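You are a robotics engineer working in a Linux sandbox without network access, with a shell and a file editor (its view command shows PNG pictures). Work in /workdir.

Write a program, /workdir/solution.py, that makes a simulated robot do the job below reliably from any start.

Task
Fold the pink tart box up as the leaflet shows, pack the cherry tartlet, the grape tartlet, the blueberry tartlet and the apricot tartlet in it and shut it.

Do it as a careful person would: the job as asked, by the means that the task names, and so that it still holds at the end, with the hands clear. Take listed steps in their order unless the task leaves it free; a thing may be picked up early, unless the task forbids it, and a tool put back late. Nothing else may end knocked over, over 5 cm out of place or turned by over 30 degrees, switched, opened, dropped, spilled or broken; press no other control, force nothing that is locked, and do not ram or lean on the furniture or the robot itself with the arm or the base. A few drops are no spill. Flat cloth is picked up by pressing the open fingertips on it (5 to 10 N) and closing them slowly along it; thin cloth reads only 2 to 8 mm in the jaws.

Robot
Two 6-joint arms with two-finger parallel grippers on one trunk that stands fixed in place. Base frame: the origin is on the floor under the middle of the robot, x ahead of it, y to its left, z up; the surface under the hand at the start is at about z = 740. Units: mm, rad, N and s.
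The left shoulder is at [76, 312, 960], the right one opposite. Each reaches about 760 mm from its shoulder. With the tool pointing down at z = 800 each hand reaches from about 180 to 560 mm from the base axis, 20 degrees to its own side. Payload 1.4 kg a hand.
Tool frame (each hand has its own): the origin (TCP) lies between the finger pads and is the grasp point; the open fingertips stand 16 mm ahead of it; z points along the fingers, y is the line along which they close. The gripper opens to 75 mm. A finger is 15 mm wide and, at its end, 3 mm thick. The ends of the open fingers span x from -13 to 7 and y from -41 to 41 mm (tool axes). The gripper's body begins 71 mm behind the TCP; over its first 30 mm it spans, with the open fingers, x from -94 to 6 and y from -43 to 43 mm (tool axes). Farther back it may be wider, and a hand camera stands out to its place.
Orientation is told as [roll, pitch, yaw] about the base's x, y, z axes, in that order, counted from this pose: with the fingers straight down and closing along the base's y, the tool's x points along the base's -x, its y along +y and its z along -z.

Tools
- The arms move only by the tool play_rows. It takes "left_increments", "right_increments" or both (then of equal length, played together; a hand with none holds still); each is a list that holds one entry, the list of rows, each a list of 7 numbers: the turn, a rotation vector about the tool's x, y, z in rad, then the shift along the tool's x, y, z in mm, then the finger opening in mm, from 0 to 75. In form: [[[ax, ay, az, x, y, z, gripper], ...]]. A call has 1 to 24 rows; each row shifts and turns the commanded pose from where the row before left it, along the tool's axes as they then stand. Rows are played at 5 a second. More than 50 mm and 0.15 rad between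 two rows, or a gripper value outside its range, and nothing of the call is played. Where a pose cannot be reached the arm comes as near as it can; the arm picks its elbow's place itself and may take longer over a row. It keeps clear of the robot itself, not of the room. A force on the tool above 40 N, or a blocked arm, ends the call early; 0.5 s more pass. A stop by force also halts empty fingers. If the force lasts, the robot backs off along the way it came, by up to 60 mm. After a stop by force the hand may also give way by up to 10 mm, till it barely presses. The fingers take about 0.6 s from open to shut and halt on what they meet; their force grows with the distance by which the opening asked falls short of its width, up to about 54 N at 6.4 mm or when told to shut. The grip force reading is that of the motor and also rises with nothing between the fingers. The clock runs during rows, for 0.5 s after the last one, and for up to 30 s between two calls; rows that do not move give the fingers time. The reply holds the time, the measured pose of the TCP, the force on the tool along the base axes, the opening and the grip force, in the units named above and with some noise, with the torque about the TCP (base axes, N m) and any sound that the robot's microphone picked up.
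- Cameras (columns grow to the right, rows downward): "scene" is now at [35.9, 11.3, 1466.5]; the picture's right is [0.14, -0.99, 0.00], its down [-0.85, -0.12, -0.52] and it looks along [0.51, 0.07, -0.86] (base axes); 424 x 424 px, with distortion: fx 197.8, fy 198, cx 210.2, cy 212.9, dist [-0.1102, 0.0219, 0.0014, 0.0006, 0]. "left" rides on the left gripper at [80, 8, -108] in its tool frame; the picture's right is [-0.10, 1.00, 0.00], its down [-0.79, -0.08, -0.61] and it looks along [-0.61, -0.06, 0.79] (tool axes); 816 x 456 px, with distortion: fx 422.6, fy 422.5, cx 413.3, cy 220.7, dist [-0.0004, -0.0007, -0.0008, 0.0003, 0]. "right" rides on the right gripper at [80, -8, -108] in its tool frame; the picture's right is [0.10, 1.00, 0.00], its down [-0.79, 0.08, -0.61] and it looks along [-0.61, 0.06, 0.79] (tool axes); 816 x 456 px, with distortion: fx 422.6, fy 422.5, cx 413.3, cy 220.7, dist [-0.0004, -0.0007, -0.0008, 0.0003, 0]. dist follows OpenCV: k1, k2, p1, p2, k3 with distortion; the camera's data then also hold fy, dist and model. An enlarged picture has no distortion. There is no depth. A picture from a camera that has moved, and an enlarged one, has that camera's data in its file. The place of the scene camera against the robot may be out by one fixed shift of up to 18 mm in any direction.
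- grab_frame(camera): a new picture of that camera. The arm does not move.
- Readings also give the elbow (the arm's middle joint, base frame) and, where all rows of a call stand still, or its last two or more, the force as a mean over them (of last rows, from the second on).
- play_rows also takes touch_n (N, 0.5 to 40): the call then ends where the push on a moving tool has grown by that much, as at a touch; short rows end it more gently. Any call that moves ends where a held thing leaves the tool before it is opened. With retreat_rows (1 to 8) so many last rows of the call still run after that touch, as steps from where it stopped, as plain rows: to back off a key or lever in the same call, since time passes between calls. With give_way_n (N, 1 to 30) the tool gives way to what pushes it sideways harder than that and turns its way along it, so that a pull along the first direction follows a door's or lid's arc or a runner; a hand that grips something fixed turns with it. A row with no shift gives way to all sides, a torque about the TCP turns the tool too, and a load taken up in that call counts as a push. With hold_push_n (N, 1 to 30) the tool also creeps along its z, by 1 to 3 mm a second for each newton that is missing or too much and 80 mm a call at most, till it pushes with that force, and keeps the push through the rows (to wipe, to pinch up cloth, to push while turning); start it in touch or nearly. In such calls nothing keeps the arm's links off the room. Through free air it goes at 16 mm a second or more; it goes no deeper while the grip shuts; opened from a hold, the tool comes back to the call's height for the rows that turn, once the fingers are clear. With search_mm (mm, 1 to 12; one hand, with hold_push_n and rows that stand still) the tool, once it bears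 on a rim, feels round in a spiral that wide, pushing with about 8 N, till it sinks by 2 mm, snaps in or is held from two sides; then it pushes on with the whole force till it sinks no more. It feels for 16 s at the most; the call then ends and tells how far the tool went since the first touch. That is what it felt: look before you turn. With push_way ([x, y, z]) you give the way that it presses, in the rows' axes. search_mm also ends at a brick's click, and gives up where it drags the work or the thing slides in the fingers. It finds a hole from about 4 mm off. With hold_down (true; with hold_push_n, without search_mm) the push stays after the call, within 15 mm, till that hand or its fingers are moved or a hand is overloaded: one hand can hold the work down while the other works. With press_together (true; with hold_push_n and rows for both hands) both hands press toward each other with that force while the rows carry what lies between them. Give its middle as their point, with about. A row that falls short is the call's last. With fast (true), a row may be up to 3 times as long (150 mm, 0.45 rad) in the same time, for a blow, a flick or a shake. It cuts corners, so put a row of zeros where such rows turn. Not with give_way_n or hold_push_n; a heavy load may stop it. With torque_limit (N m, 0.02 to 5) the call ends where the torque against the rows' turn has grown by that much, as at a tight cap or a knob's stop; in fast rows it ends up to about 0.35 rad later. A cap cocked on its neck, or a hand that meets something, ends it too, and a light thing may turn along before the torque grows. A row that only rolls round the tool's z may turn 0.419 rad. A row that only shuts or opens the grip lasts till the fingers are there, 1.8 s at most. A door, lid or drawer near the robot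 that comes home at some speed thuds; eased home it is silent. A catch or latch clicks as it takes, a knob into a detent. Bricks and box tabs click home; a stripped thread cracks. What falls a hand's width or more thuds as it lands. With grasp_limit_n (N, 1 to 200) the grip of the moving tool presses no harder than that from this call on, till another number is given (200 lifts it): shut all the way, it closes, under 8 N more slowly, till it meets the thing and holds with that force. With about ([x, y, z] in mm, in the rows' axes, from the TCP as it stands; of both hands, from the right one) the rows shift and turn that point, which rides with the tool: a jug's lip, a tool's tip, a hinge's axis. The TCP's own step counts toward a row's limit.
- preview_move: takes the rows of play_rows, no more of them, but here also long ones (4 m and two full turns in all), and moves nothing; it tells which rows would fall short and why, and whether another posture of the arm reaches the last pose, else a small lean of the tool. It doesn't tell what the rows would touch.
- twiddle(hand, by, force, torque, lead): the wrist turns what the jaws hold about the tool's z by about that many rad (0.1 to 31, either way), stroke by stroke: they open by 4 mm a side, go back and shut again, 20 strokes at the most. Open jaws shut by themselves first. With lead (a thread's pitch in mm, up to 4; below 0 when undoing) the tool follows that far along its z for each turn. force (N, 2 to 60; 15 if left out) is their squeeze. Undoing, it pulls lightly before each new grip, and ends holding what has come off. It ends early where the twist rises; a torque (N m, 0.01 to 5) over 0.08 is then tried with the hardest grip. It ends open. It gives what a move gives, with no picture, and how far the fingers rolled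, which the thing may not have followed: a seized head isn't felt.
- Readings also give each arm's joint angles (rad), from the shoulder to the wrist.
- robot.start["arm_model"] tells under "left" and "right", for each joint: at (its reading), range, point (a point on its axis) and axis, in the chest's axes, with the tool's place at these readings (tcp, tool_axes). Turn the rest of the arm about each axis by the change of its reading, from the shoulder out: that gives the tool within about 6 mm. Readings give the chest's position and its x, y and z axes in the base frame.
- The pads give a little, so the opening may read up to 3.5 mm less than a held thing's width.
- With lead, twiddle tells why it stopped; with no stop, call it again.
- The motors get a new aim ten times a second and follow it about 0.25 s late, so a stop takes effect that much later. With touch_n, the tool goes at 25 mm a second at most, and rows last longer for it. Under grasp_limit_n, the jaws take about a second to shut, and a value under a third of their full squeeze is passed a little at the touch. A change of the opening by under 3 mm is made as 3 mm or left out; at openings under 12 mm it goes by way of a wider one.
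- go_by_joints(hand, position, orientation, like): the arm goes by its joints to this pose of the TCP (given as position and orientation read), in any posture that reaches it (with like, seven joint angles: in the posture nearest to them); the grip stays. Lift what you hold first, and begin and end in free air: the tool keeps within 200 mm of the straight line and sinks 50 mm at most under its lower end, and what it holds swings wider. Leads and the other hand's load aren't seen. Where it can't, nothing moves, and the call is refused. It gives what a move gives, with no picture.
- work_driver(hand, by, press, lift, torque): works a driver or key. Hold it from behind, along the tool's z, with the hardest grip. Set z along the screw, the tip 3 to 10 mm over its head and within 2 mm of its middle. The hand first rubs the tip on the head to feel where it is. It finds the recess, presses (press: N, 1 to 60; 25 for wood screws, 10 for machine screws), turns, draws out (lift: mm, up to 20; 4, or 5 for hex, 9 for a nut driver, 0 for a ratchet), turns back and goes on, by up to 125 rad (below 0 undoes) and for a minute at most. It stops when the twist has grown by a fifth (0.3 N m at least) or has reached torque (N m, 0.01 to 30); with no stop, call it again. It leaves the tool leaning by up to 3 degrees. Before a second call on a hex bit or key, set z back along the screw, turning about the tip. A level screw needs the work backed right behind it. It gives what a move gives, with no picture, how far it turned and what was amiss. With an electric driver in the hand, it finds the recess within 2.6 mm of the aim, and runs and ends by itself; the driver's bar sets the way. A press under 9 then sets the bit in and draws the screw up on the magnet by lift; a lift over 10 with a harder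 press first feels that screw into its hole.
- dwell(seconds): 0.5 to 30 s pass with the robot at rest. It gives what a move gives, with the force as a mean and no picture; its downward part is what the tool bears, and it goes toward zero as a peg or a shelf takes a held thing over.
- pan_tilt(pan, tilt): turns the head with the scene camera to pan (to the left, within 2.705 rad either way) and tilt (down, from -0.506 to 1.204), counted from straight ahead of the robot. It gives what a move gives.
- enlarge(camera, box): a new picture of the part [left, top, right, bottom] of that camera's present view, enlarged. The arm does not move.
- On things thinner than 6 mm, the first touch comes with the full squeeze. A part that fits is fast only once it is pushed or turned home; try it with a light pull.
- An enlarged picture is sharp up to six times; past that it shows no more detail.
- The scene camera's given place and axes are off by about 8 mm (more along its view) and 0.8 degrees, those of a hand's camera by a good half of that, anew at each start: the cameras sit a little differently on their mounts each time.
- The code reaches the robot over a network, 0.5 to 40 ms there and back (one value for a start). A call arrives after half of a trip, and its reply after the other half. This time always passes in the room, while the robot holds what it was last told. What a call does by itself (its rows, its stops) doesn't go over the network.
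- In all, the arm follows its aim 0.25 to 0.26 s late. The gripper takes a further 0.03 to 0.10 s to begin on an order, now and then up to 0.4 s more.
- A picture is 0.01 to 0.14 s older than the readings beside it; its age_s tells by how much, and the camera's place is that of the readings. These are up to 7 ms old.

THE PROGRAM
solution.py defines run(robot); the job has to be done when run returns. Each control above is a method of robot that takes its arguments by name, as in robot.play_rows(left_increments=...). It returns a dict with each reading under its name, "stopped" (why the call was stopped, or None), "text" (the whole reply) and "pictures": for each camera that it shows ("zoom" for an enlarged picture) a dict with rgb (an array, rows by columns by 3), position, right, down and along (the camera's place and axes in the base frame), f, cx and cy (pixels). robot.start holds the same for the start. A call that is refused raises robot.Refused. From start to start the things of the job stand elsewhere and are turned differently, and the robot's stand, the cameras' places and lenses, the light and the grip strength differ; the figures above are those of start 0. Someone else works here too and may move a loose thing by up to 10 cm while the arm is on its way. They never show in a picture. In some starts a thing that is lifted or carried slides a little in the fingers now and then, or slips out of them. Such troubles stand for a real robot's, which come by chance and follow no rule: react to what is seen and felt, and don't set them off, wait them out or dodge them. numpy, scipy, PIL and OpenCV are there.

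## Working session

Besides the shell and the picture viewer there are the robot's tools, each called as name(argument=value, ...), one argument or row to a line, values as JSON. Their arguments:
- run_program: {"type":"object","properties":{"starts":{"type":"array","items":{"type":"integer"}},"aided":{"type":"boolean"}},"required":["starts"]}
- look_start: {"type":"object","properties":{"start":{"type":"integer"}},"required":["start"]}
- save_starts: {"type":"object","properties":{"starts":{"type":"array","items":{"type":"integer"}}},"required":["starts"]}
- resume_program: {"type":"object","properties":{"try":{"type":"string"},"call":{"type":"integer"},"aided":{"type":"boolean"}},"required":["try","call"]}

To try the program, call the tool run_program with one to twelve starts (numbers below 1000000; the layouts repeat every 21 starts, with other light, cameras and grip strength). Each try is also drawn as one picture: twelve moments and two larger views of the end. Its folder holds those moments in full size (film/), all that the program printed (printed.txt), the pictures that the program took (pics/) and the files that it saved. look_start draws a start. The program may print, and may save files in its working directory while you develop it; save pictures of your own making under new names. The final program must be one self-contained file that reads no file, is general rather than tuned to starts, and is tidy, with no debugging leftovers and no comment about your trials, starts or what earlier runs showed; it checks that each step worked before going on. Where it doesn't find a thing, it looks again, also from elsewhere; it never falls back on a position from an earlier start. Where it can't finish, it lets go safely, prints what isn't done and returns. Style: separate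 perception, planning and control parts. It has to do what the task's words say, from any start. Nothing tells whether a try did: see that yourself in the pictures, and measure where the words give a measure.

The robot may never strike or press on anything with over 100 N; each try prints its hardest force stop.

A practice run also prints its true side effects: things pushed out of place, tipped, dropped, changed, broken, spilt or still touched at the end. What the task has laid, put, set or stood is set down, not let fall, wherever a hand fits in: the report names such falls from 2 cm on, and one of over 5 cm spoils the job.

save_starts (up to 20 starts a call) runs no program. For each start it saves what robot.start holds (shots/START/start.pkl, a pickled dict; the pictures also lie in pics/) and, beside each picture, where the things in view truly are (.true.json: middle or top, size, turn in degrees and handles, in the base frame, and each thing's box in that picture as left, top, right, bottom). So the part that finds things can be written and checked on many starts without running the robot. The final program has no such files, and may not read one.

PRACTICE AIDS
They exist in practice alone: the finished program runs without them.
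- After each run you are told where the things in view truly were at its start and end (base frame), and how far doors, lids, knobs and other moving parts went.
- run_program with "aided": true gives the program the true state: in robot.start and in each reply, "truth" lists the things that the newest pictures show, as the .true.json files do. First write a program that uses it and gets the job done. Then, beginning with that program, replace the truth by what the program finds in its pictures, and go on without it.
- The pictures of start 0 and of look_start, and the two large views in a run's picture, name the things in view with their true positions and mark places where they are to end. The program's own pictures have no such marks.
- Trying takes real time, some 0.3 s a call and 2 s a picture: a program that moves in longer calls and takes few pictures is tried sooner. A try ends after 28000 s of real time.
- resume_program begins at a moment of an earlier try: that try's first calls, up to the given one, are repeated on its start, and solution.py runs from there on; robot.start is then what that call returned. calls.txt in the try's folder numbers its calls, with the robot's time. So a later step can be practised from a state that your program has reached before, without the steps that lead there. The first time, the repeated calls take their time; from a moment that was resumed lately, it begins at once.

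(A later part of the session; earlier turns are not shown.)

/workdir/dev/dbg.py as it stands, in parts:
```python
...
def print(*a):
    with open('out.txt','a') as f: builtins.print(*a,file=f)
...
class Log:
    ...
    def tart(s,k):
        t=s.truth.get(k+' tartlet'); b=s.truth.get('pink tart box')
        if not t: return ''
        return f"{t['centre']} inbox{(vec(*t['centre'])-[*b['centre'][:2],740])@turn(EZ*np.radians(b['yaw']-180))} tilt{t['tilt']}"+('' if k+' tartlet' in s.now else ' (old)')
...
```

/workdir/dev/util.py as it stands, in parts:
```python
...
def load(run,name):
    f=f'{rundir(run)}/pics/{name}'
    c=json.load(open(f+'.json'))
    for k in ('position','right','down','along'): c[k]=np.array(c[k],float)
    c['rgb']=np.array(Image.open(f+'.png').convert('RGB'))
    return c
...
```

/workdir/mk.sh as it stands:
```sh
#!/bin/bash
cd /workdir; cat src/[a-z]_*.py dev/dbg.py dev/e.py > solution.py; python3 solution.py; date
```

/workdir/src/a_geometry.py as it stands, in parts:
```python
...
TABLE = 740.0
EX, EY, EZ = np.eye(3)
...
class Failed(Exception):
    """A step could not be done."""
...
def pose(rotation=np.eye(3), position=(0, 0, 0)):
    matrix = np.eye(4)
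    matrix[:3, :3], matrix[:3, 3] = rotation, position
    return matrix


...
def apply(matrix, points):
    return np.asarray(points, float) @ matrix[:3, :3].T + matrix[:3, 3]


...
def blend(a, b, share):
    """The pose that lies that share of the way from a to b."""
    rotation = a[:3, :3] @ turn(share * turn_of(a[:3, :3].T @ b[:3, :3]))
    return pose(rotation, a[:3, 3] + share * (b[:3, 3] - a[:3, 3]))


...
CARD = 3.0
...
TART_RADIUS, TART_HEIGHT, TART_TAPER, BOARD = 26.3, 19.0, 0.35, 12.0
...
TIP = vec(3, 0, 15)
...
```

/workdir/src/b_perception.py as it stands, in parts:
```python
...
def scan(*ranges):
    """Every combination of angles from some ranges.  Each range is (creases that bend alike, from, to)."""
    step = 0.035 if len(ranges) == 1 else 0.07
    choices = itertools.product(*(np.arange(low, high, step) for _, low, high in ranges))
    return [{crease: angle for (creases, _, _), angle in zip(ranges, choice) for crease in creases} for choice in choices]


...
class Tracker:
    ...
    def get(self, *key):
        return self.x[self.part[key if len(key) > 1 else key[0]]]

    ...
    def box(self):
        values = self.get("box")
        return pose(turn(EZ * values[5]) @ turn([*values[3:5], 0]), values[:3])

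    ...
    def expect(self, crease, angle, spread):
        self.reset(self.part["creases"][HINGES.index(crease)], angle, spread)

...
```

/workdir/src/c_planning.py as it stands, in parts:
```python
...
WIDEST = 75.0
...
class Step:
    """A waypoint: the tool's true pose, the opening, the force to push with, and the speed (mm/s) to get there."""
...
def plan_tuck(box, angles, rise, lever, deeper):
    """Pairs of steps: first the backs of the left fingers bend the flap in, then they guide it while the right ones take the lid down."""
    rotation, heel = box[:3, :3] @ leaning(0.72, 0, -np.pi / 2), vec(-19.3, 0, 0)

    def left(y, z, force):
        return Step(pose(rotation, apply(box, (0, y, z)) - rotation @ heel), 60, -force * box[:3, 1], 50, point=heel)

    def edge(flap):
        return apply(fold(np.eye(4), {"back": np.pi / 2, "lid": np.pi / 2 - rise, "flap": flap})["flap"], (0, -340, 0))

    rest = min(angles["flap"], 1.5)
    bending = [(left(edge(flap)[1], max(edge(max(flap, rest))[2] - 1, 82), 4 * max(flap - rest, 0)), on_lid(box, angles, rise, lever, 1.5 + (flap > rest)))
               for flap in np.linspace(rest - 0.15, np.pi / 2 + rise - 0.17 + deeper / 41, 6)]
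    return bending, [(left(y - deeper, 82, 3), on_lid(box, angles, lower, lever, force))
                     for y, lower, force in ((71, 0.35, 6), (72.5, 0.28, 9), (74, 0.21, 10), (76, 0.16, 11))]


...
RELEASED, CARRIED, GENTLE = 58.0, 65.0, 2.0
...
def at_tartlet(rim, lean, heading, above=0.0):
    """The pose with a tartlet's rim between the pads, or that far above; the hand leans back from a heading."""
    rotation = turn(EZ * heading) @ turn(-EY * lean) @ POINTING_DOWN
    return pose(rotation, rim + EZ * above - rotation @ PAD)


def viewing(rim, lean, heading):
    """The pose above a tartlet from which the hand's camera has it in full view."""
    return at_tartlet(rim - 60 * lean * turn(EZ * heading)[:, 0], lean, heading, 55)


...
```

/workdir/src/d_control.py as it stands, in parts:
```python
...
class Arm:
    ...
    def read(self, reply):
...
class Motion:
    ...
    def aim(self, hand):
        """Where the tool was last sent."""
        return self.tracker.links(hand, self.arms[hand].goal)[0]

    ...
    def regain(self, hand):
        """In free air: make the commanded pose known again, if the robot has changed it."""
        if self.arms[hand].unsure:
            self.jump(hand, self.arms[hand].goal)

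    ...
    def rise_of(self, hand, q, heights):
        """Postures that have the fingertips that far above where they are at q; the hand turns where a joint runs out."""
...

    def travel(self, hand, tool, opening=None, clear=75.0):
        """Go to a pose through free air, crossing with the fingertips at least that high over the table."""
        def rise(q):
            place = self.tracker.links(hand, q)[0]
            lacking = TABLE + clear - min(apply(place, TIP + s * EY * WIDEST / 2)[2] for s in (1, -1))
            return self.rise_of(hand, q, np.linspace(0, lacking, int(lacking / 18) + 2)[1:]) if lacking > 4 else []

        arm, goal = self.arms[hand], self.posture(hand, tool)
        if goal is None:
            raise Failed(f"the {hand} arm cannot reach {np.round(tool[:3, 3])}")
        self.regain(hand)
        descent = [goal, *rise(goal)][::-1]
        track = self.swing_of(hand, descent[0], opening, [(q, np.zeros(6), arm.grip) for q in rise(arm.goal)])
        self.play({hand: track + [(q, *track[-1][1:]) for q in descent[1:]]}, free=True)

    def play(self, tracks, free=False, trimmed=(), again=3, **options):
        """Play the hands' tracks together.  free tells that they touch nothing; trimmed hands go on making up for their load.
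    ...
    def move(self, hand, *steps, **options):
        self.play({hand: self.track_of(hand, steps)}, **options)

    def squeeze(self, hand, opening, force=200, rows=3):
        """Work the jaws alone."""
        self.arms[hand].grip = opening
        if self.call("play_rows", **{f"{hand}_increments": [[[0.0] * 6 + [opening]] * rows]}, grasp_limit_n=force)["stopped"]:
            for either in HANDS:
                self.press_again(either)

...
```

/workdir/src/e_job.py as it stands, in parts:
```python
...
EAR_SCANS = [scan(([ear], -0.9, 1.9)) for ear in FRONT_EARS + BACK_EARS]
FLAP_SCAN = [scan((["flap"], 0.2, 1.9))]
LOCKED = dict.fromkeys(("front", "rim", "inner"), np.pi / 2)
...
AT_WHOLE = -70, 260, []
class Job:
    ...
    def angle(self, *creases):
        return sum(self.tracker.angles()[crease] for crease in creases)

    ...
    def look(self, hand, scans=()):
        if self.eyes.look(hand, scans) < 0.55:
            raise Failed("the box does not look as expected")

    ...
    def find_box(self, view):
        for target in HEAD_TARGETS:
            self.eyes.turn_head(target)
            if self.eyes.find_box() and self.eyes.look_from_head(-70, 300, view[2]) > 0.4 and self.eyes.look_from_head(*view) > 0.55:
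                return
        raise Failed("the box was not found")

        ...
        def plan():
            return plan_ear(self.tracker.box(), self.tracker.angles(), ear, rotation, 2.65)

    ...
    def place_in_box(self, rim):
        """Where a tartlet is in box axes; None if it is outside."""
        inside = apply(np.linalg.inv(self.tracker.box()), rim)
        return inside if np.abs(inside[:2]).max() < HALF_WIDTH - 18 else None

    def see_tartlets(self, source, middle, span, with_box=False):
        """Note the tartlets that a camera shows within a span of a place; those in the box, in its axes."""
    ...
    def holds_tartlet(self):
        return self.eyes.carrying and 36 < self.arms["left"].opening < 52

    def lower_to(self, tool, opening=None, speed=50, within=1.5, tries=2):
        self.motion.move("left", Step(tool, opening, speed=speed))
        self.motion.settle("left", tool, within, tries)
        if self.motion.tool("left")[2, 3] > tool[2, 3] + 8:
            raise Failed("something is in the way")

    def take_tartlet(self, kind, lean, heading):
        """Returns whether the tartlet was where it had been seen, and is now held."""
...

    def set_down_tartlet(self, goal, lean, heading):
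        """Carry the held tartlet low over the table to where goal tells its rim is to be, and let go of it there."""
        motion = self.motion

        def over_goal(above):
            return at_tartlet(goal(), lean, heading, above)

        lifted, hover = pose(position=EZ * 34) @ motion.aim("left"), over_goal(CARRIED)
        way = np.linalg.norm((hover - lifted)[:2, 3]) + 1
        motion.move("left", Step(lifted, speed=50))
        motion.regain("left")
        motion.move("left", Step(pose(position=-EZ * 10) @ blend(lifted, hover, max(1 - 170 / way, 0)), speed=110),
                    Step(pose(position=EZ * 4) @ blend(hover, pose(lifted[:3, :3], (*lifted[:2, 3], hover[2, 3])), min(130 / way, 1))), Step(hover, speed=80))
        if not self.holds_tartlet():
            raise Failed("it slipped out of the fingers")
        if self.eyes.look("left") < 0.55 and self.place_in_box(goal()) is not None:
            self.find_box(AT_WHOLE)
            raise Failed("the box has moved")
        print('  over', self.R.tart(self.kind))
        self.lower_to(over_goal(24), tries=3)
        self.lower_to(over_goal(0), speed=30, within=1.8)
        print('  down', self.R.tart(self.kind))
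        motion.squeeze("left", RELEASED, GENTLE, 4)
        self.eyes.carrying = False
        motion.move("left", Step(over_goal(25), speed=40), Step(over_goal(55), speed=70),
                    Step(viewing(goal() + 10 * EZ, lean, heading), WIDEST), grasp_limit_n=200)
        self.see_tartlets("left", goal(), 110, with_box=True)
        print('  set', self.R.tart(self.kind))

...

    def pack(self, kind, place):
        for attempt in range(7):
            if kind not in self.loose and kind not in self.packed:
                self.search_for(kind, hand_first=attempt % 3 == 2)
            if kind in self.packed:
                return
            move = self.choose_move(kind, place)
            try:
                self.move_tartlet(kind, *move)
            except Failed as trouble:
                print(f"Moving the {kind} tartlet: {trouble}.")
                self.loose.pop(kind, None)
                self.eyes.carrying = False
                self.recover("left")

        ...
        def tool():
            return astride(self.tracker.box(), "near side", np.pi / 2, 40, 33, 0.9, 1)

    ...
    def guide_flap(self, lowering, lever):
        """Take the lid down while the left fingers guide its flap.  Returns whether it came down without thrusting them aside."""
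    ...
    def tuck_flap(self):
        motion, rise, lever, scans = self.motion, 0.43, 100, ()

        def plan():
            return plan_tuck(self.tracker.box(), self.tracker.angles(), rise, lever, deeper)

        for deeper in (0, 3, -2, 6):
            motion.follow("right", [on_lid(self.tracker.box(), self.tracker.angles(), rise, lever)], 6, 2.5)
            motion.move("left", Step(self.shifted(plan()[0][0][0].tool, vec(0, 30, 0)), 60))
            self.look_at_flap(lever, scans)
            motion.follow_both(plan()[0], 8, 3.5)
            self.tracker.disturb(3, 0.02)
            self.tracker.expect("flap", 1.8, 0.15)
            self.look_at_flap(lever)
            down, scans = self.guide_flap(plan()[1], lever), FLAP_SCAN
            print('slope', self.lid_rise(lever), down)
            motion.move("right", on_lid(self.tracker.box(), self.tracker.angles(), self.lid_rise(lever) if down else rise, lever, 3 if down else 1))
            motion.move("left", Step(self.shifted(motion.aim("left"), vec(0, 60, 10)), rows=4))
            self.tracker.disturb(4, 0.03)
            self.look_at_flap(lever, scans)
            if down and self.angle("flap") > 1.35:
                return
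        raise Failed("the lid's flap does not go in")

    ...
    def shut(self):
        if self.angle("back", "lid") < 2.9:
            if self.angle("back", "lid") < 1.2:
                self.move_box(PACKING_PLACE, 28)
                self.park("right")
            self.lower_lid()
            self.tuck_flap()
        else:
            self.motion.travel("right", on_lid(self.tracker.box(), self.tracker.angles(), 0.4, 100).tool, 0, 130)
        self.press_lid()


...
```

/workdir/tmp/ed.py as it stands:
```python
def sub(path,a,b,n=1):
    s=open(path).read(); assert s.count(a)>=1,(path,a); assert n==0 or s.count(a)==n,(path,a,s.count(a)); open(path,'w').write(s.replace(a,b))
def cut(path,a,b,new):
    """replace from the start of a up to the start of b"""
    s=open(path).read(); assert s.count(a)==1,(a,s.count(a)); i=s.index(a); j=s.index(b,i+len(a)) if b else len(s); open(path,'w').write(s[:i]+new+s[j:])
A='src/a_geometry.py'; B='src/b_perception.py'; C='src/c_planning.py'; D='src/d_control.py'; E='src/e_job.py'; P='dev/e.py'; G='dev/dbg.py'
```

```bash
cd /workdir && cat > tmp/e1.py <<'EOF'
exec(open('tmp/ed.py').read())
sub(E,'FLAP_SCAN = [scan((["flap"], 0.2, 1.9))]','LID_SCAN = [scan((["lid"], 1.05, 1.68), (["flap"], 0.85, 1.9))]')
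sub(E,'down, scans = self.guide_flap(plan()[1], lever), FLAP_SCAN','down, scans = self.guide_flap(plan()[1], lever), LID_SCAN')
sub(E,'''            if down and self.angle("flap") > 1.35:
                return
''','''            if self.angle("back", "lid") > (2.85 if down else 2.97):
                return
''')
sub(E,'''        if self.angle("back", "lid") < 2.9:
            if self.angle("back", "lid") < 1.2:
''','''        if self.angle("back", "lid") < 2.9:
            self.tracker.expect("flap", min(self.angle("flap"), 1.1), 0.08)
            if self.angle("back", "lid") < 1.2:
''')
sub(C,'(74, 0.21, 10), (76, 0.16, 11))]','(74.5, 0.21, 10), (77.5, 0.16, 11), (81, 0.13, 11))]')
cut(E,'    def set_down_tartlet','    def pack(self','''    def carry_tartlet(self, hover):
        """Take the held tartlet low over the table, and high over the box's walls, to a pose."""
        motion, lifted = self.motion, self.motion.aim("left")
        near_box = np.linalg.norm((lifted - self.tracker.box())[:2, 3]) < 170
        lifted[2, 3] = max(lifted[2, 3], TABLE + TART_HEIGHT + (CARD + CARRIED if near_box else BOARD + 34))
        way = np.linalg.norm((hover - lifted)[:2, 3]) + 1
        motion.move("left", Step(lifted, speed=50))
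        motion.regain("left")
        motion.move("left", Step(pose(position=-EZ * 10) @ blend(lifted, hover, max(1 - 170 / way, 0)), speed=110),
                    Step(pose(position=EZ * 4) @ blend(hover, pose(lifted[:3, :3], (*lifted[:2, 3], hover[2, 3])), min(130 / way, 1))), Step(hover, speed=80))
        if not self.holds_tartlet():
            raise Failed("it slipped out of the fingers")

    def set_down_tartlet(self, goal, lean, heading):
        """Bring the held tartlet to where goal tells its rim is to be, and let go of it there."""
        motion = self.motion

        def over_goal(above):
            return at_tartlet(goal(), lean, heading, above)

        self.carry_tartlet(over_goal(CARRIED))
        if self.place_in_box(goal()) is not None and self.eyes.look("left") < 0.55:
            self.find_box(AT_WHOLE)
            motion.move("left", Step(over_goal(CARRIED), speed=60))
        print('  over', self.R.tart(self.kind))
        self.lower_to(over_goal(24), tries=3)
        self.lower_to(over_goal(0), speed=30, within=1.8)
        print('  down', self.R.tart(self.kind))
        motion.squeeze("left", RELEASED, GENTLE, 4)
        self.eyes.carrying = False
        motion.move("left", Step(over_goal(25), speed=40), Step(over_goal(55), speed=70),
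                    Step(viewing(goal() + 10 * EZ, lean, heading), WIDEST), grasp_limit_n=200)
        self.see_tartlets("left", goal(), 110, with_box=True)
        print('  set', self.R.tart(self.kind))

    def move_tartlet(self, kind, goal, lean, taking, setting):
        """Take a tartlet and set it down; if that is cut short twice, put it back, or at least down."""
        self.kind = kind
        if not self.take_tartlet(kind, lean, taking):
            return self.motion.squeeze("left", 72)
        for place, heading in ((goal, setting), (goal, setting), (self.vacated[-1].copy, taking)):
            try:
                return self.set_down_tartlet(place, lean, heading)
            except Failed as trouble:
                if not self.holds_tartlet():
                    raise
                print(f"Carrying the {kind} tartlet: {trouble}.")
        self.motion.sink("left", TABLE + BOARD + TART_HEIGHT - 13)
        raise Failed("it could not be set down in its place")

''')
sub(D,'''    def travel(self, hand''','''    def sink(self, hand, height):
        """Slowly take the fingertips straight down to a height."""
        arm, way = self.arms[hand], max(apply(self.tool(hand), TIP)[2] - height, 1)
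        self.play({hand: [(q, np.zeros(6), arm.grip) for q in self.rise_of(hand, arm.q, -np.linspace(0, way, int(way / 6) + 2))]})

    def travel(self, hand''')
EOF
python3 tmp/e1.py && ./mk.sh && python3 dev/dry.py 5 2>&1 | tail -15; sed -n '177,525p' src/e_job.py
```

```text
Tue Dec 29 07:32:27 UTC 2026
  grasp cherry [ 8.44  0.24 -0.29 -1.45]
  grasp grape [ 8.46  0.08 -0.53 -0.65]
  grasp blueberry [ 7.65  0.4  -0.44 -1.76]
  grasp apricot [ 7.3   0.48 -0.63 -0.77]
5 ok 676 s; lowest over y>0/35: carry_out/raise_sides/hold/travel 32/54 carry_out/raise_sides/hold 26/58 carry_out/raise_sides/let_go -57/-36 carry_out/raise_front 19/38 carry_out/lock_front/roll_front 38/43 carry_out/pack_all/pack/move_tartlet/take_tartlet/lower_to 16/16 carry_out/pack_all/pack/move_tartlet/dsd/set_down_tartlet/carry_tartlet 24/24 carry_out/shut/lower_lid/clamp_box 25/25 carry_out/shut/lower_lid/unclamp_box 13/13 
 margins carry_out/pack_all/move_box 0.13 carry_out/pack_all/move_box/leave_side 0.13 
 trunk carry_out/pack_all/move_box/grip_side/travel 122 carry_out/pack_all/move_box/travel 162 carry_out/pack_all/park/travel 114 carry_out/pack_all/pack/move_tartlet/take_tartlet/travel 138

    def pinch_side(self, crease, along):
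        """Which way round the right hand stands at a crease, and how far it can tilt there."""
        def room(tool):
            q = self.motion.posture("right", tool)
            return -1 if q is None else self.arms["right"].chain.margin(q)

        pinches = [Pinch(self.tracker.panels(), crease, along, side) for side in (1, -1)]
        pinch = max(pinches, key=lambda pinch: min(room(pinch.tool(0, WIDEST, -22, 78)), room(pinch.tool(0.45, 55, -32, 3))))
        steps = {tilt: pinch.step(tilt, 45, -32, press=21) for tilt in np.arange(0.4, 0.85, 0.02)}
        tilts = [tilt for tilt, step in steps.items() if room(step.tool) > 0.13
                 and (tilt < 0.47 or self.arms["right"].effort(self.motion.posture("right", step.tool), step.push) < 1.12)]
        if not tilts:
            raise Failed(f"the {crease} is out of reach")
        return pinch.side, tilts[-1]

    def prise(self, pinch, width, steepest, hooked):
        """Pinch a flat panel by its edge against a fingertip near its crease, and tilt it up before it can creep out.

        That fingertip holds by friction, or is hooked into the crease.
        """
        motion, arm, press, top = self.motion, self.arms["right"], 24, min(steepest, 0.75)
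        opening = min(WIDEST, width + 17)
        motion.move("right", pinch.step(-0.05, opening, -11, 14, speed=60), pinch.step(-0.06, opening, -11, 2, speed=20),
                    pinch.step(-0.06, opening, -11, press=press, moment=-0.3, rows=3))
        motion.move("right", pinch.step(-0.06, width + 6, -8, press=press, moment=-0.3, grip=0, rows=8), grasp_limit_n=19)
        if hooked and arm.opening > width - 1:
            x = self.foot_at(pinch) + arm.opening - width
            motion.move("right", pinch.step(-0.06, width - 2, x, press=11, moment=-0.3, grip=width - 6, rows=3),
                        pinch.step(-0.06, width - 2, x, press=21, moment=-0.3, grip=width - 6, rows=3), grasp_limit_n=25)
        opening, x = arm.opening, self.foot_at(pinch)
        motion.move("right", self.eased(pinch, top, opening, x, 4, 22, grip=opening - 12, rows=round(top / 0.125)), grasp_limit_n=19)
        self.leave(pinch, top, x, 19)

    def eased(self, pinch, *place, **more):
        """A step whose push leans outwards as far as is needed for the wrist to bear it."""
        steps = [pinch.step(*place, **more, outwards=force) for force in np.arange(0, 3.1, 0.5)]
        q = self.motion.posture("right", steps[0].tool)
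        return next((step for step in steps if q is None or self.arms["right"].effort(q, step.push) < 1), steps[-1])

    def foot_at(self, pinch):
        return apply(np.linalg.inv(pinch.frame) @ self.motion.tool("right"), pinch.foot(self.arms["right"].opening))[0]

    def tilt_up(self, pinch, width, rest, bend, steepest):
        """Take a low panel lightly by its edge and tilt it up, while the jaws follow it, but not beyond a bend.

        The stroke is brisk, for the fingertips creep on the card; under a light grip the jaws follow but slowly.
        """
        motion, arm, press, foot = self.motion, self.arms["right"], 20, widest_foot(width, rest)
        force, closing = (4.5, 1.15) if rest < 0.5 else (8.5, 3.5)
        motion.move("right", *self.descent(pinch, LEVEL, foot), pinch.step(LEVEL, WIDEST, -foot, press=press, rows=3))
        motion.move("right", pinch.step(LEVEL, WIDEST - 5, -foot, press=press, grip=WIDEST - 22, rows=6), grasp_limit_n=force)
        x, tilt, opening, steps = self.foot_at(pinch), LEVEL, arm.opening, []
        for tilt, gap in plan_tilt(width, rest, opening - width * np.cos(rest), steepest):
            least = width * np.cos(min(bend, 2.3) - tilt) - x * np.cos(tilt)
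            rows, opening = max(2, round((opening - gap) / closing)), gap
            steps.append(self.eased(pinch, tilt, max(gap, least), x + 4 * tilt, press=press + 3 * tilt, grip=max(gap - 12, least), rows=rows))
        motion.move("right", *steps)
        motion.call("dwell", seconds=1.5)
        self.leave(pinch, tilt, self.foot_at(pinch), press)

    def fold_over(self, pinch, crease, width, rest, bend, steepest):
        """Take a panel that stands well off the table, and fold it as far towards a bend as the hand can."""
        motion, press, foot = self.motion, 18, widest_foot(width, rest)
        motion.move("right", *self.descent(pinch, LEVEL, foot), pinch.step(LEVEL, WIDEST, -foot, press=press, rows=3))
        for highest in (0.62, 0.56, 0.5, 0.44):
            rows = plan_fold(width, rest, foot, bend, steepest, highest)
            if all(motion.posture("right", pinch.tool(tilt, gap, -foot, 3.5)) is not None for tilt, gap, *_ in rows):
                break
        motion.move("right", *(pinch.step(tilt, gap, -foot, press=press, grip=grip,
                                          moment=crease_moment(crease, angle, rest) * (1 + foot * np.cos(angle) / lever))
                               for (tilt, gap, angle, lever), grip in zip(rows[1:], in_steps([row[1] for row in rows[1:]], WIDEST))),
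                    grasp_limit_n=200)
        motion.call("dwell", seconds=4)
        back = [pinch.step(tilt, gap + 6, -foot, press=press) for tilt, gap, angle, _ in rows[-2::-2] if angle > 1.9]
        if back:
            motion.move("right", *back)
        self.leave(pinch, rows[-1][0] if not back else 0.5, -foot, press)

    def descent(self, pinch, tilt, foot):
        return [pinch.step(tilt, WIDEST, 5 - foot, 18, speed=70), pinch.step(tilt, WIDEST, 3 - foot, 9, speed=30),
                pinch.step(tilt, WIDEST, -foot, 3, speed=20)]

    def ascent(self, pinch, tilt, x):
        return [pinch.step(tilt, WIDEST, x, 6, rows=2), pinch.step(tilt, WIDEST, x + 3, 16), pinch.step(0, WIDEST, x + 3, 70, speed=120)]

    def leave(self, pinch, tilt, x, press):
        """Let a panel spring back while the foot still holds the card down, then rise."""
        opening = self.arms["right"].opening
        self.motion.move("right", pinch.step(tilt, opening + 6, x, press=press, grip=min(WIDEST, opening + 16), rows=2),
                         pinch.step(tilt / 2, WIDEST, x, press=press, rows=3), *self.ascent(pinch, tilt / 2, x), grasp_limit_n=200)

    def crease(self, crease, along, width, wanted, enough, loose=False):
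        """Bend a panel in stages until it rests at about the wanted angle.  A loose box is drawn back when it has strayed."""
        scans, before = (), -1.0
        for stroke in range(16):
            if loose:
                self.move_box(WORK_PLACE, 26)
            side, steepest = self.pinch_side(crease, along)
            self.motion.travel("right", Pinch(self.tracker.panels(), crease, along, side).tool(0, WIDEST, -22, 78), WIDEST)
            self.look("right", scans)
            rest, pinch = max(self.angle(crease), 0), Pinch(self.tracker.panels(), crease, along, side)
            if rest > enough:
                return
            try:
                if rest < (0.25 if rest < before + 0.02 and stroke % 2 else 0.14):
                    self.prise(pinch, width, steepest, rest > 0.06 or stroke % 3 == 0)
                elif rest < 0.75:
                    self.tilt_up(pinch, width, rest, bend_for(wanted - 0.12), steepest)
                else:
                    self.fold_over(pinch, crease, width, rest, bend_for(wanted - 0.12), steepest)
            except Failed as trouble:
                print(f"Folding the {crease}: {trouble}.")
                self.recover("right")
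            self.tracker.disturb(6, 0.04)
            scans, before = [scan(([crease], max(rest - 0.3, 0), 2.1))], rest
        raise Failed(f"the {crease} does not stay up")

    def fold_wings(self):
        if self.angle("flap") < 0.92:
            self.crease("flap", -25, 41.5, 1.12, 0.92, loose=True)
        for wing in WINGS:
            if self.angle(wing) < 1.55:
                self.crease(wing, -230, 41.3, 1.7, 1.55, loose=True)

    # ---- folding with both hands ----

    def placed(self, place, rotation, point=TIP):
        return self.tracker.box() @ pose(rotation, np.asarray(place, float) - rotation @ point)

    def hold(self, hand, place, rotation):
        """Press the card onto the table with shut fingers."""
        above, down = (self.placed((*place, z), rotation) for z in (16, 3))
        self.motion.travel(hand, above, 0)
        self.motion.move(hand, Step(down, speed=30), Step(down, push=-20 * EZ, rows=4))

    def let_go(self, hand):
        tool = self.motion.tool(hand)
        self.motion.move(hand, Step(pose(position=EZ * 3) @ tool, rows=3), Step(pose(position=EZ * 75) @ tool))

    def press_side(self, side, rotation):
        """Sweep a raised side wall over with the right hand's shut fingers and press its crease."""
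        motion, outward = self.motion, np.sign(PANELS[side].middle[0]) * EX
        motion.travel("right", self.placed((HALF_WIDTH + 50) * outward + (0, -20, 75), rotation), 0)
        self.look("right")
        steps = plan_sweep(self.tracker.box(), self.tracker.angles(), side, rotation, 2.78)
        first = self.shifted(steps[0].tool, 10 * outward)
        motion.move("right", Step(self.shifted(first, 40 * EZ)), Step(first, speed=70))
        reached = motion.follow("right", steps, 24, 4)
        motion.call("dwell", seconds=4)
        motion.retrace("right", steps[-9:len(reached)])
        tool = motion.aim("right")
        motion.move("right", Step(self.shifted(tool, 14 * outward)), Step(self.shifted(tool, 20 * outward + 50 * EZ)))
        self.tracker.expect(side, 1.62, 0.12)
        self.tracker.disturb(8, 0.06)

    def raise_sides(self):
        low = [side for side in SIDES if self.angle(side) < 1.0]
        if low:
            self.hold("left", (0, 168), leaning(0.5))
            for side in low:
                self.crease(side, 0, 48.8, 1.63, 1.1)
            self.let_go("left")
            self.park("right")
        self.hold("left", (0, 60), leaning(0.55, 0.2))
        for side, rotation in zip(SIDES, (leaning(-0.15, 0.2, -1.2), leaning(-0.2, 0.15))):
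            if self.angle(side) < 1.5:
                self.press_side(side, rotation)
        self.let_go("left")

    def grip_side(self, side, angle, along):
        """Take a side wall between the right hand's jaws and hold it at an angle; beside tartlets, only by its top."""
        height, opening = (28, 26) if self.packed else (14, 50)
        above, astraddle = (astride(self.tracker.box(), side, angle, along, z, -0.3, 1) for z in (75, height))
        self.motion.travel("right", above, opening)
        self.motion.move("right", Step(astraddle, speed=70))
        self.motion.settle("right", astraddle, 2)
        self.motion.squeeze("right", 0, 30, 7)
        self.tracker.expect(side, angle, 0.05)
        self.tracker.disturb(3, 0.03)

    def leave_side(self):
        tool = self.motion.aim("right")
        self.motion.move("right", Step(tool, rows=2))
        self.motion.squeeze("right", 22 if self.packed else 40)
        self.motion.move("right", Step(pose(position=EZ * 70) @ tool))

    def turn_ear(self, hand, ear, rotation):
        def plan():
            return plan_ear(self.tracker.box(), self.tracker.angles(), ear, rotation, 2.65)

        self.motion.travel(hand, plan()[0][0].tool, 0)
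        self.look(hand)
        approach, push, leave = plan()
        self.motion.move(hand, *approach)
        self.motion.follow(hand, push, 10)
        self.motion.call("dwell", seconds=3)
        self.motion.move(hand, *leave)
        self.tracker.expect(ear, 1.55, 0.15)
        self.tracker.disturb(2, 0.02)

    def turn_front_ears(self):
        self.move_box(WORK_PLACE, 22)
        for ear, rotation in zip(FRONT_EARS, (leaning(0.55, 0.35), leaning(0.5, -0.08, -0.75))):
            if self.angle(ear) < 1.25:
                self.grip_side(PANELS[ear].parent, 1.5, -45)
                self.turn_ear("left", ear, rotation)
                self.leave_side()
                self.tracker.expect(PANELS[ear].parent, 1.55, 0.06)

    def turn_back_ears(self):
        self.move_box(WORK_PLACE, 26)
        self.park("right")
        self.hold("left", (0, 12), leaning(0.48, 0.2))
        for ear, rotation in zip(BACK_EARS, (leaning(-0.3, 0, -0.8), leaning(-0.4, 0.2))):
            if self.angle(ear) < 1.25:
                self.turn_ear("right", ear, rotation)
        self.let_go("left")

    def shifted(self, tool, way):
        """A pose moved by a way that is told in box axes."""
        return pose(position=self.tracker.box()[:3, :3] @ way) @ tool

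    def look_at_start(self, hand, plan, above=70):
        """Look from above the start of a plan, and plan anew."""
        self.motion.travel(hand, self.shifted(plan()[0].tool, EZ * above), plan()[0].opening)
        self.look(hand)
        return plan()

    def back_out(self, steps):
        """Take the left hand back through steps and away from the front wall."""
        self.motion.retrace("left", steps)
        tool = self.motion.aim("left")
        self.motion.move("left", Step(self.shifted(tool, vec(0, 50, 3))), Step(self.shifted(tool, vec(0, 50, 80))))

    def raise_front(self):
        """The right hand lifts the box by a side wall, so that the left one gets under the inner wall's end."""
        motion = self.motion
        self.move_box(WORK_PLACE, 24)
        self.grip_side("near side", np.pi / 2, 0)
        steps = self.look_at_start("left", lambda: plan_raise(self.tracker.box(), self.tracker.angles(), 1.5))
        low = motion.aim("right")
        motion.move("left", steps[0])
        motion.move("right", Step(pose(position=EZ * 64) @ low, speed=60))
        motion.follow("left", steps[1:3], 10, 3)
        motion.move("right", Step(low, speed=60), Step(low, push=-12 * EZ, rows=3))
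        motion.follow("left", steps[3:-1], 10)
        motion.follow("left", steps[-1:], 10, 3)
        motion.call("dwell", seconds=3)
        tool = motion.aim("left")
        motion.move("left", Step(self.shifted(tool, vec(0, 50, -10))), Step(self.shifted(tool, vec(20, 130, -10))))
        self.leave_side()
        self.tracker.expect("front", 0.82, 0.15)

    def seat_tabs(self, hand):
        """Squeeze the doubled front wall flat and stroke it downwards, till the tabs click into their slots."""
        motion, arm = self.motion, self.arms[hand]

        def at_height(height):
            return pose(position=EZ * (TABLE + height - apply(motion.tool(hand), TIP)[2])) @ motion.tool(hand)

        for attempt in range(3):
            if attempt:
                motion.squeeze(hand, 16)
                motion.follow(hand, [Step(at_height(21), speed=30)], 6, 3)
            for force in (12, 22, 35, 50):
                motion.squeeze(hand, 0, force, 6)
                print('squeeze', force, arm.opening, arm.grip_force, self.R.tr(True))
                if arm.opening < 11:
                    break
            motion.squeeze(hand, 0, 5, 4)
            if arm.grip_force > 17:
                motion.squeeze(hand, 13)
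                motion.squeeze(hand, 0, 12, 6)
            with contextlib.suppress(Failed):
                motion.move(hand, Step(motion.tool(hand), push=-10 * EZ, rows=2), *[Step(at_height(9), push=-(18 + 2 * attempt) * EZ, rows=3)] * 2)
            motion.move(hand, Step(motion.tool(hand), push=-6 * EZ, rows=2))
            if motion.clicks:
                break
        motion.squeeze(hand, 30)

    def roll_front(self):
        """The left hand rolls the inner wall over the front ears, while the right one holds the box down."""
        motion = self.motion
        self.move_box(WORK_PLACE, 22)
        self.hold("right", (0, -35), leaning(-0.35))
        steps = self.look_at_start("left", lambda: plan_roll(self.tracker.box(), self.tracker.angles()))
        motion.move("left", Step(steps[0].tool, speed=60))
        reached = motion.follow("left", steps, 12, 7)
        if len(reached) == len(steps):
            self.seat_tabs("left")
            motion.move("left", *(Step(self.placed((0, 83, z), leaning(0, 0.4)), rows=2) for z in (12, 80)))
            for crease in HELD_BY_TABS:
                self.tracker.expect(crease, np.pi / 2, 0.04)
        else:
            self.back_out(steps[len(reached) // 2:len(reached) + 1])
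        self.let_go("right")

    def press_rim(self):
        """Press the rim down with both fingertips, so that the tabs go home."""
        motion = self.motion
        for attempt in range(3):
            if attempt:
                motion.travel("right", self.placed((0, 83, 75), leaning(0)), 45)
                motion.move("right", Step(self.placed((0, 83, 25), leaning(0)), speed=60))
                self.seat_tabs("right")
            motion.travel("right", self.at((0, 80, 106), -EZ, -EY, TIP * EZ), WIDEST)
            self.look("right")
            above, down = (self.at((0, 80, z), -EZ, -EY, TIP * EZ) for z in (62, 52))
            motion.move("right", Step(above, speed=70))
            motion.settle("right", above)
            for force in (10, 20, 28):
                motion.move("right", Step(down, push=-force * EZ, rows=4))
                if motion.clicks and force > 10:
                    break
            self.let_go("right")
            if motion.clicks:
                return
        print("The front wall's tabs were not heard to click.")

    def lock_front(self):
        if not self.tracker.is_locked():
            self.motion.clicks = 0
            self.roll_front()
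            self.survey(AT_FRONT)
        if self.tracker.is_locked():
            self.press_rim()
            self.rim_pressed = True

    def raise_back(self):
        """Swing the lid and the back wall up by the far wing."""
        motion = self.motion
        self.move_box(WORK_PLACE, 28)
        self.park("right")
        self.hold("left", (-10, 15), leaning(0.5, 0.5, -0.8))
        steps = self.look_at_start("right", lambda: plan_carry(self.tracker.box(), self.tracker.angles(), 1.35, 0.2), 60)
        motion.move("right", Step(steps[0].tool, 30, speed=60))
        motion.settle("right", steps[0].tool)
        motion.squeeze("right", 0, 14, 6)
        for step in steps[1:]:
            with contextlib.suppress(Failed):
                motion.follow("right", [step], 12)
        motion.call("dwell", seconds=3)
        motion.retrace("right", steps[8:])
        motion.squeeze("right", 16)
        tool = motion.aim("right")
        motion.move("right", Step(tool @ pose(position=-60 * EZ)))
        self.let_go("left")
        self.tracker.expect("back", 0.57, 0.1)
```

```bash
cd /workdir && grep -l "slipped" runs/*/out.txt; cat > tmp/st.py <<'EOF'
import glob,pickle,numpy as np,re
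P=dict(cherry=(29,29),grape=(-35,28),blueberry=(-30,-35),apricot=(35,-37))
for d in sorted(glob.glob('/workdir/runs/08[0-5]_*')):
    mx={}
    for f in sorted(glob.glob(d+'/look*.pkl'))+sorted(glob.glob(d+'/cp*.pkl')):
        if int(re.findall(r'(\d+)\.pkl',f)[0])<450: continue
        j=pickle.load(open(f,'rb'))['job']
        for k,p in j['packed'].items():
            e=np.linalg.norm(p[:2]-P[k]); mx[k]=max(mx.get(k,(0,0)),(round(e),round(p[2])))
    if mx: print(d[14:],mx)
EOF
python3 tmp/st.py; grep -h "  set " runs/08[0125]*/out.txt | sed 's/.*inbox//' | awk '{printf "%s | ", $0} NR%4==0{print ""}' | cut -c1-200 | head -40
```

```text
runs/080_start30/out.txt
runs/081_start35/out.txt
runs/081_start47/out.txt
runs/081_start48/out.txt
runs/082_start51/out.txt
runs/082_start53/out.txt
runs/082_start68/out.txt
runs/082_start69/out.txt
runs/082_start75/out.txt
runs/082_start78/out.txt
runs/082_start81/out.txt
runs/085_start74/out.txt
080_start25 {'cherry': (6, 30), 'grape': (1, 27), 'blueberry': (2, 26), 'apricot': (1, 26)}
080_start28 {'cherry': (6, 25), 'grape': (1, 27), 'blueberry': (3, 25), 'apricot': (2, 27)}
080_start30 {'cherry': (8, 28), 'grape': (7, 28), 'blueberry': (3, 26), 'apricot': (7, 27)}
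080_start32 {'cherry': (15, 15), 'grape': (3, 27), 'blueberry': (3, 24), 'apricot': (2, 26)}
080_start33 {'cherry': (4, 26), 'grape': (1, 29), 'blueberry': (3, 27), 'apricot': (2, 26)}
081_start30 {'cherry': (24, 27), 'apricot': (51, 31)}
081_start32 {'cherry': (20, 32), 'grape': (16, 33), 'blueberry': (23, 33)}
081_start35 {'cherry': (6, 32), 'grape': (1, 26), 'blueberry': (8, 16), 'apricot': (6, 27)}
081_start43 {'cherry': (7, 33), 'grape': (5, 25), 'blueberry': (2, 27), 'apricot': (3, 26)}
081_start47 {'cherry': (61, 25), 'grape': (5, 30), 'blueberry': (5, 28), 'apricot': (22, 41)}
081_start48 {'cherry': (13, 24), 'grape': (8, 31)}
082_start51 {'cherry': (4, 20), 'grape': (8, 17), 'blueberry': (2, 26), 'apricot': (5, 20)}
082_start53 {'grape': (19, 31), 'blueberry': (13, 23), 'apricot': (21, 29)}
082_start56 {'cherry': (5, 31), 'grape': (7, 26), 'blueberry': (4, 26), 'apricot': (3, 27)}
082_start68 {'cherry': (6, 30), 'grape': (5, 18), 'blueberry': (9, 17), 'apricot': (4, 26)}
082_start69 {'cherry': (14, 29), 'grape': (11, 30), 'apricot': (11, 22)}
082_start75 {'cherry': (13, 22), 'grape': (26, 37), 'apricot': (15, 28)}
082_start78 {'grape': (8, 27), 'blueberry': (12, 18), 'apricot': (18, 28)}
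082_start81 {'cherry': (22, 6), 'grape': (31, 28), 'apricot': (20, 29)}
085_start102 {'cherry': (7, 34), 'grape': (4, 36), 'blueberry': (5, 33), 'apricot': (18, 25)}
085_start105 {'cherry': (7, 24), 'grape': (7, 26), 'blueberry': (1, 26), 'apricot': (2, 26)}
085_start107 {'cherry': (4, 24), 'grape': (1, 29), 'blueberry': (5, 26), 'apricot': (5, 26)}
085_start108 {'cherry': (10, 25), 'grape': (6, 27), 'blueberry': (5, 25), 'apricot': (3, 20)}
085_start74 {'cherry': (5, 27), 'grape': (10, 25), 'blueberry': (6, 23), 'apricot': (1, 27)}
085_start90 {'cherry': (6, 25), 'grape': (3, 26), 'blueberry': (3, 26), 'apricot': (3, 27)}
085_start96 {'cherry': (5, 26), 'grape': (3, 27), 'blueberry': (4, 26), 'apricot': (2, 26)}
085_start99 {'cherry': (5, 29), 'grape': (3, 27), 'blueberry': (5, 27), 'apricot': (2, 27)}
[29.54 26.52 13.  ] tilt0 | [-31.47  26.45  13.  ] tilt0 | [-28.35 -37.5   13.  ] tilt0 | [ 36.64 -36.37  13.  ] tilt0 | 
[30. 23. 13.] tilt0 | [-33.  27.  13.] tilt0 | [-30. -34.  13.] tilt0 | [ 39. -41.  13.] tilt0 | 
[26. 25. 13.] tilt0 | [-37.55  31.35  13.  ] tilt0 | [-28.3 -40.5  13. ] tilt0 | [ 38.8  -45.33  13.  ] tilt0 | 
[30.63 21.54 13.  ] tilt0 | [-30.47  26.47  13.  ] tilt0 | [-32.38 -35.57  13.  ] tilt0 | [-49.59 377.19  22.  ] tilt0 | 
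[ 35.66 -37.38  13.  ] tilt0 | [29. 26. 13.] tilt0 | [-28.  30.  13.] tilt0 | [-30.37 -36.54  13.  ] tilt0 | 
[ 35.68 -38.38  13.  ] tilt0 | [25. 25. 13.] tilt0 | [-67.38 -55.54  29.  ] tilt85 | [ -9.19 -49.24  13.  ] tilt0 | 
[24. 33. 13.] tilt0 | [-39.44  32.69  13.  ] tilt0 | [-61.06 114.34  10.  ] tilt0 | [33.54 26.59 13.  ] tilt0 | 
[-33.48  27.42  13.  ] tilt0 | [-29.4  -34.52  13.  ] tilt0 | [ 31.68 -38.45  13.  ] tilt0 | [30. 27. 13.] tilt0 | 
[-38.  28.  13.] tilt0 | [-32. -38.  13.] tilt0 | [ 36. -40.  13.] tilt0 | [22. 33. 13.] tilt0 | 
[24.64 10.1  32.  ] tilt0 | [36. 18. 13.] tilt0 | [-27.  21.  13.] tilt0 | [-30.26 -32.76  13.  ] tilt0 | 
[30.51 28.54 13.  ] tilt0 | [-32.45  25.44  13.  ] tilt0 | [-30.35 -37.54  13.  ] tilt0 | [ 28.52 -29.51  13.  ] tilt0 | 
[-32.  29.  13.] tilt0 | [-35. -44.  13.] tilt0 | [ 39. -41.  13.] tilt0 | [32.54 26.57 13.  ] tilt0 | 
[-26.41  23.54  13.  ] tilt0 | [-29.4  -34.52  13.  ] tilt0 | [ 37.74 -42.35  13.  ] tilt0 | [29.56 25.52 13.  ] tilt0 | 
[-35.45  25.39  13.  ] tilt0 | [-30.38 -35.54  13.  ] tilt0 | [ 33.64 -36.42  13.  ] tilt0 | [28.45 25.51 13.  ] tilt0 | 
[-29.58  24.52  13.  ] tilt0 | [ 40.26 -42.71  13.  ] tilt0 | [33. 23. 13.] tilt0 | [-28.  31.  13.] tilt0 | 
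[ 36.68 -38.37  13.  ] tilt0 | [-29.43  24.49  13.  ] tilt0 | [-31.33 -38.55  13.  ] tilt0 | [ 35.68 -38.38  13.  ] tilt0 | 
[28.48 27.51 13.  ] tilt0 | [-39.  41.  13.] tilt0 | [ 38. -41.  13.] tilt0 | [31.4  22.46 13.  ] tilt0 | 
[-31.54  26.55  13.  ] tilt0 | [ 37.61 -22.66  13.  ] tilt0 | [23.5  28.59 13.  ] tilt0 | [-25.51  28.45  13.  ] tilt0 | 
[-29.64 -36.49  13.  ] tilt0 | [ 38.37 -36.68  13.  ] tilt0 | [31. 26. 13.] tilt0 | [-32.  27.  13.] tilt0 | 
[-31. -42.  13.] tilt0 | [ 40. -43.  13.] tilt0 | [33. 17. 13.] tilt0 | [-28.  24.  13.] tilt0 | 
[-34. -39.  13.] tilt0 | [ 38. -42.  13.] tilt0 | [29. 27. 13.] tilt0 | [-43.  32.  13.] tilt0 | 
[-35. -31.  13.] tilt0 | [-39. 378.  22.] tilt0 | [ 37. -38.  13.] tilt0 | [31. 23. 13.] tilt0 | 
[-30.  27.  13.] tilt0 | [-31. -35.  13.] tilt0 | [ 41. -41.  13.] tilt0 | [29.56 25.52 13.  ] tilt0 | 
[-33.5   28.42  13.  ] tilt0 | [-31.42 -33.55  13.  ] tilt0 | [ 37.71 -40.35  13.  ] tilt0 | [30. 24. 13.] tilt0 | 
[-32.  29.  13.] tilt0 | [-32. -33.  13.] tilt0 | [ 39. -41.  13.] tilt0 | 
```

```bash
cd /workdir && python3 - <<'EOF'
import pickle,numpy as np
L=pickle.load(open('runs/085_start74/log.pkl','rb'))
for i in range(562,569):
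    n,k,r=L[i]; print(i+1,n,len(k.get('left_increments',[[]])[0]),r['clock'],r['left_position'],r['left_opening'],r['left_grip_force'],r['stopped'])
    for t in r.get('truth') or []:
        if 'tartlet' in t['name']: print('    ',t['name'],t['centre'],t.get('size'),t['tilt'])
EOF
ls runs/085_start74 | grep -v "look\|^o0\|cp" ; cat runs/085_start74/printed.txt | tail -5
```

```text
563 play_rows 1 958.4 [263.3, 296.7, 773.7] 72.0 0.0 None
     cherry tartlet [414.0, -94.0, 753.0] [54.0, 53.0, 20.0] 0
     grape tartlet [270.0, 295.0, 762.0] [54.0, 53.0, 20.0] 0
     blueberry tartlet [301.0, 167.0, 762.0] [54.0, 53.0, 20.0] 0
     apricot tartlet [225.0, 206.0, 762.0] [54.0, 53.0, 20.0] 0
564 play_rows 3 959.7 [262.4, 296.2, 773.8] 58.0 0.0 None
     cherry tartlet [414.0, -94.0, 753.0] [54.0, 53.0, 20.0] 0
     grape tartlet [270.0, 295.0, 762.0] [54.0, 53.0, 20.0] 0
     blueberry tartlet [301.0, 167.0, 762.0] [54.0, 53.0, 20.0] 0
     apricot tartlet [225.0, 206.0, 762.0] [54.0, 53.0, 20.0] 0
565 play_rows 7 961.8 [262.0, 296.4, 773.9] 48.4 1.6 None
     cherry tartlet [414.0, -94.0, 753.0] [54.0, 53.0, 20.0] 0
     grape tartlet [270.0, 294.0, 762.0] [54.0, 53.0, 20.0] 0
     blueberry tartlet [301.0, 167.0, 762.0] [54.0, 53.0, 20.0] 0
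     apricot tartlet [225.0, 206.0, 762.0] [54.0, 53.0, 20.0] 0
566 play_rows 4 963.1 [270.0, 295.9, 810.0] 48.4 1.6 None
     cherry tartlet [414.0, -94.0, 753.0] [54.0, 53.0, 20.0] 0
     grape tartlet [277.0, 294.0, 798.0] [54.0, 53.0, 20.0] 1
     blueberry tartlet [301.0, 167.0, 762.0] [54.0, 53.0, 20.0] 0
     apricot tartlet [225.0, 206.0, 762.0] [54.0, 53.0, 20.0] 0
567 play_rows 22 966.0 [294.5, 146.1, 811.2] 24.9 0.1 stopped in row 8 (left hand): the held thing left the tool; the commanded pose is now the measured one
     cherry tartlet [414.0, -94.0, 753.0] [54.0, 53.0, 20.0] 0
     grape tartlet [292.0, 208.0, 772.0] [54.0, 53.0, 20.0] 29
     blueberry tartlet [301.0, 167.0, 762.0] [54.0, 53.0, 20.0] 0
     apricot tartlet [225.0, 206.0, 762.0] [54.0, 53.0, 20.0] 0
568 play_rows 15 969.6 [348.3, -98.3, 833.7] 0.0 41.0 None
     cherry tartlet [414.0, -94.0, 753.0] [54.0, 53.0, 20.0] 0
     grape tartlet [292.0, 208.0, 772.0] [54.0, 53.0, 20.0] 29
     blueberry tartlet [301.0, 167.0, 762.0] [54.0, 53.0, 20.0] 0
     apricot tartlet [225.0, 206.0, 762.0] [54.0, 53.0, 20.0] 0
569 play_rows 8 971.9 [351.3, -99.2, 916.3] 20.0 0.1 None
     cherry tartlet [414.0, -94.0, 753.0] [54.0, 53.0, 20.0] 0
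     grape tartlet [292.0, 208.0, 772.0] [54.0, 53.0, 20.0] 29
     blueberry tartlet [301.0, 167.0, 762.0] [54.0, 53.0, 20.0] 0
     apricot tartlet [225.0, 206.0, 762.0] [54.0, 53.0, 20.0] 0
calls.txt
film
film.png
log.pkl
out.txt
pics
printed.txt
solution.py
```

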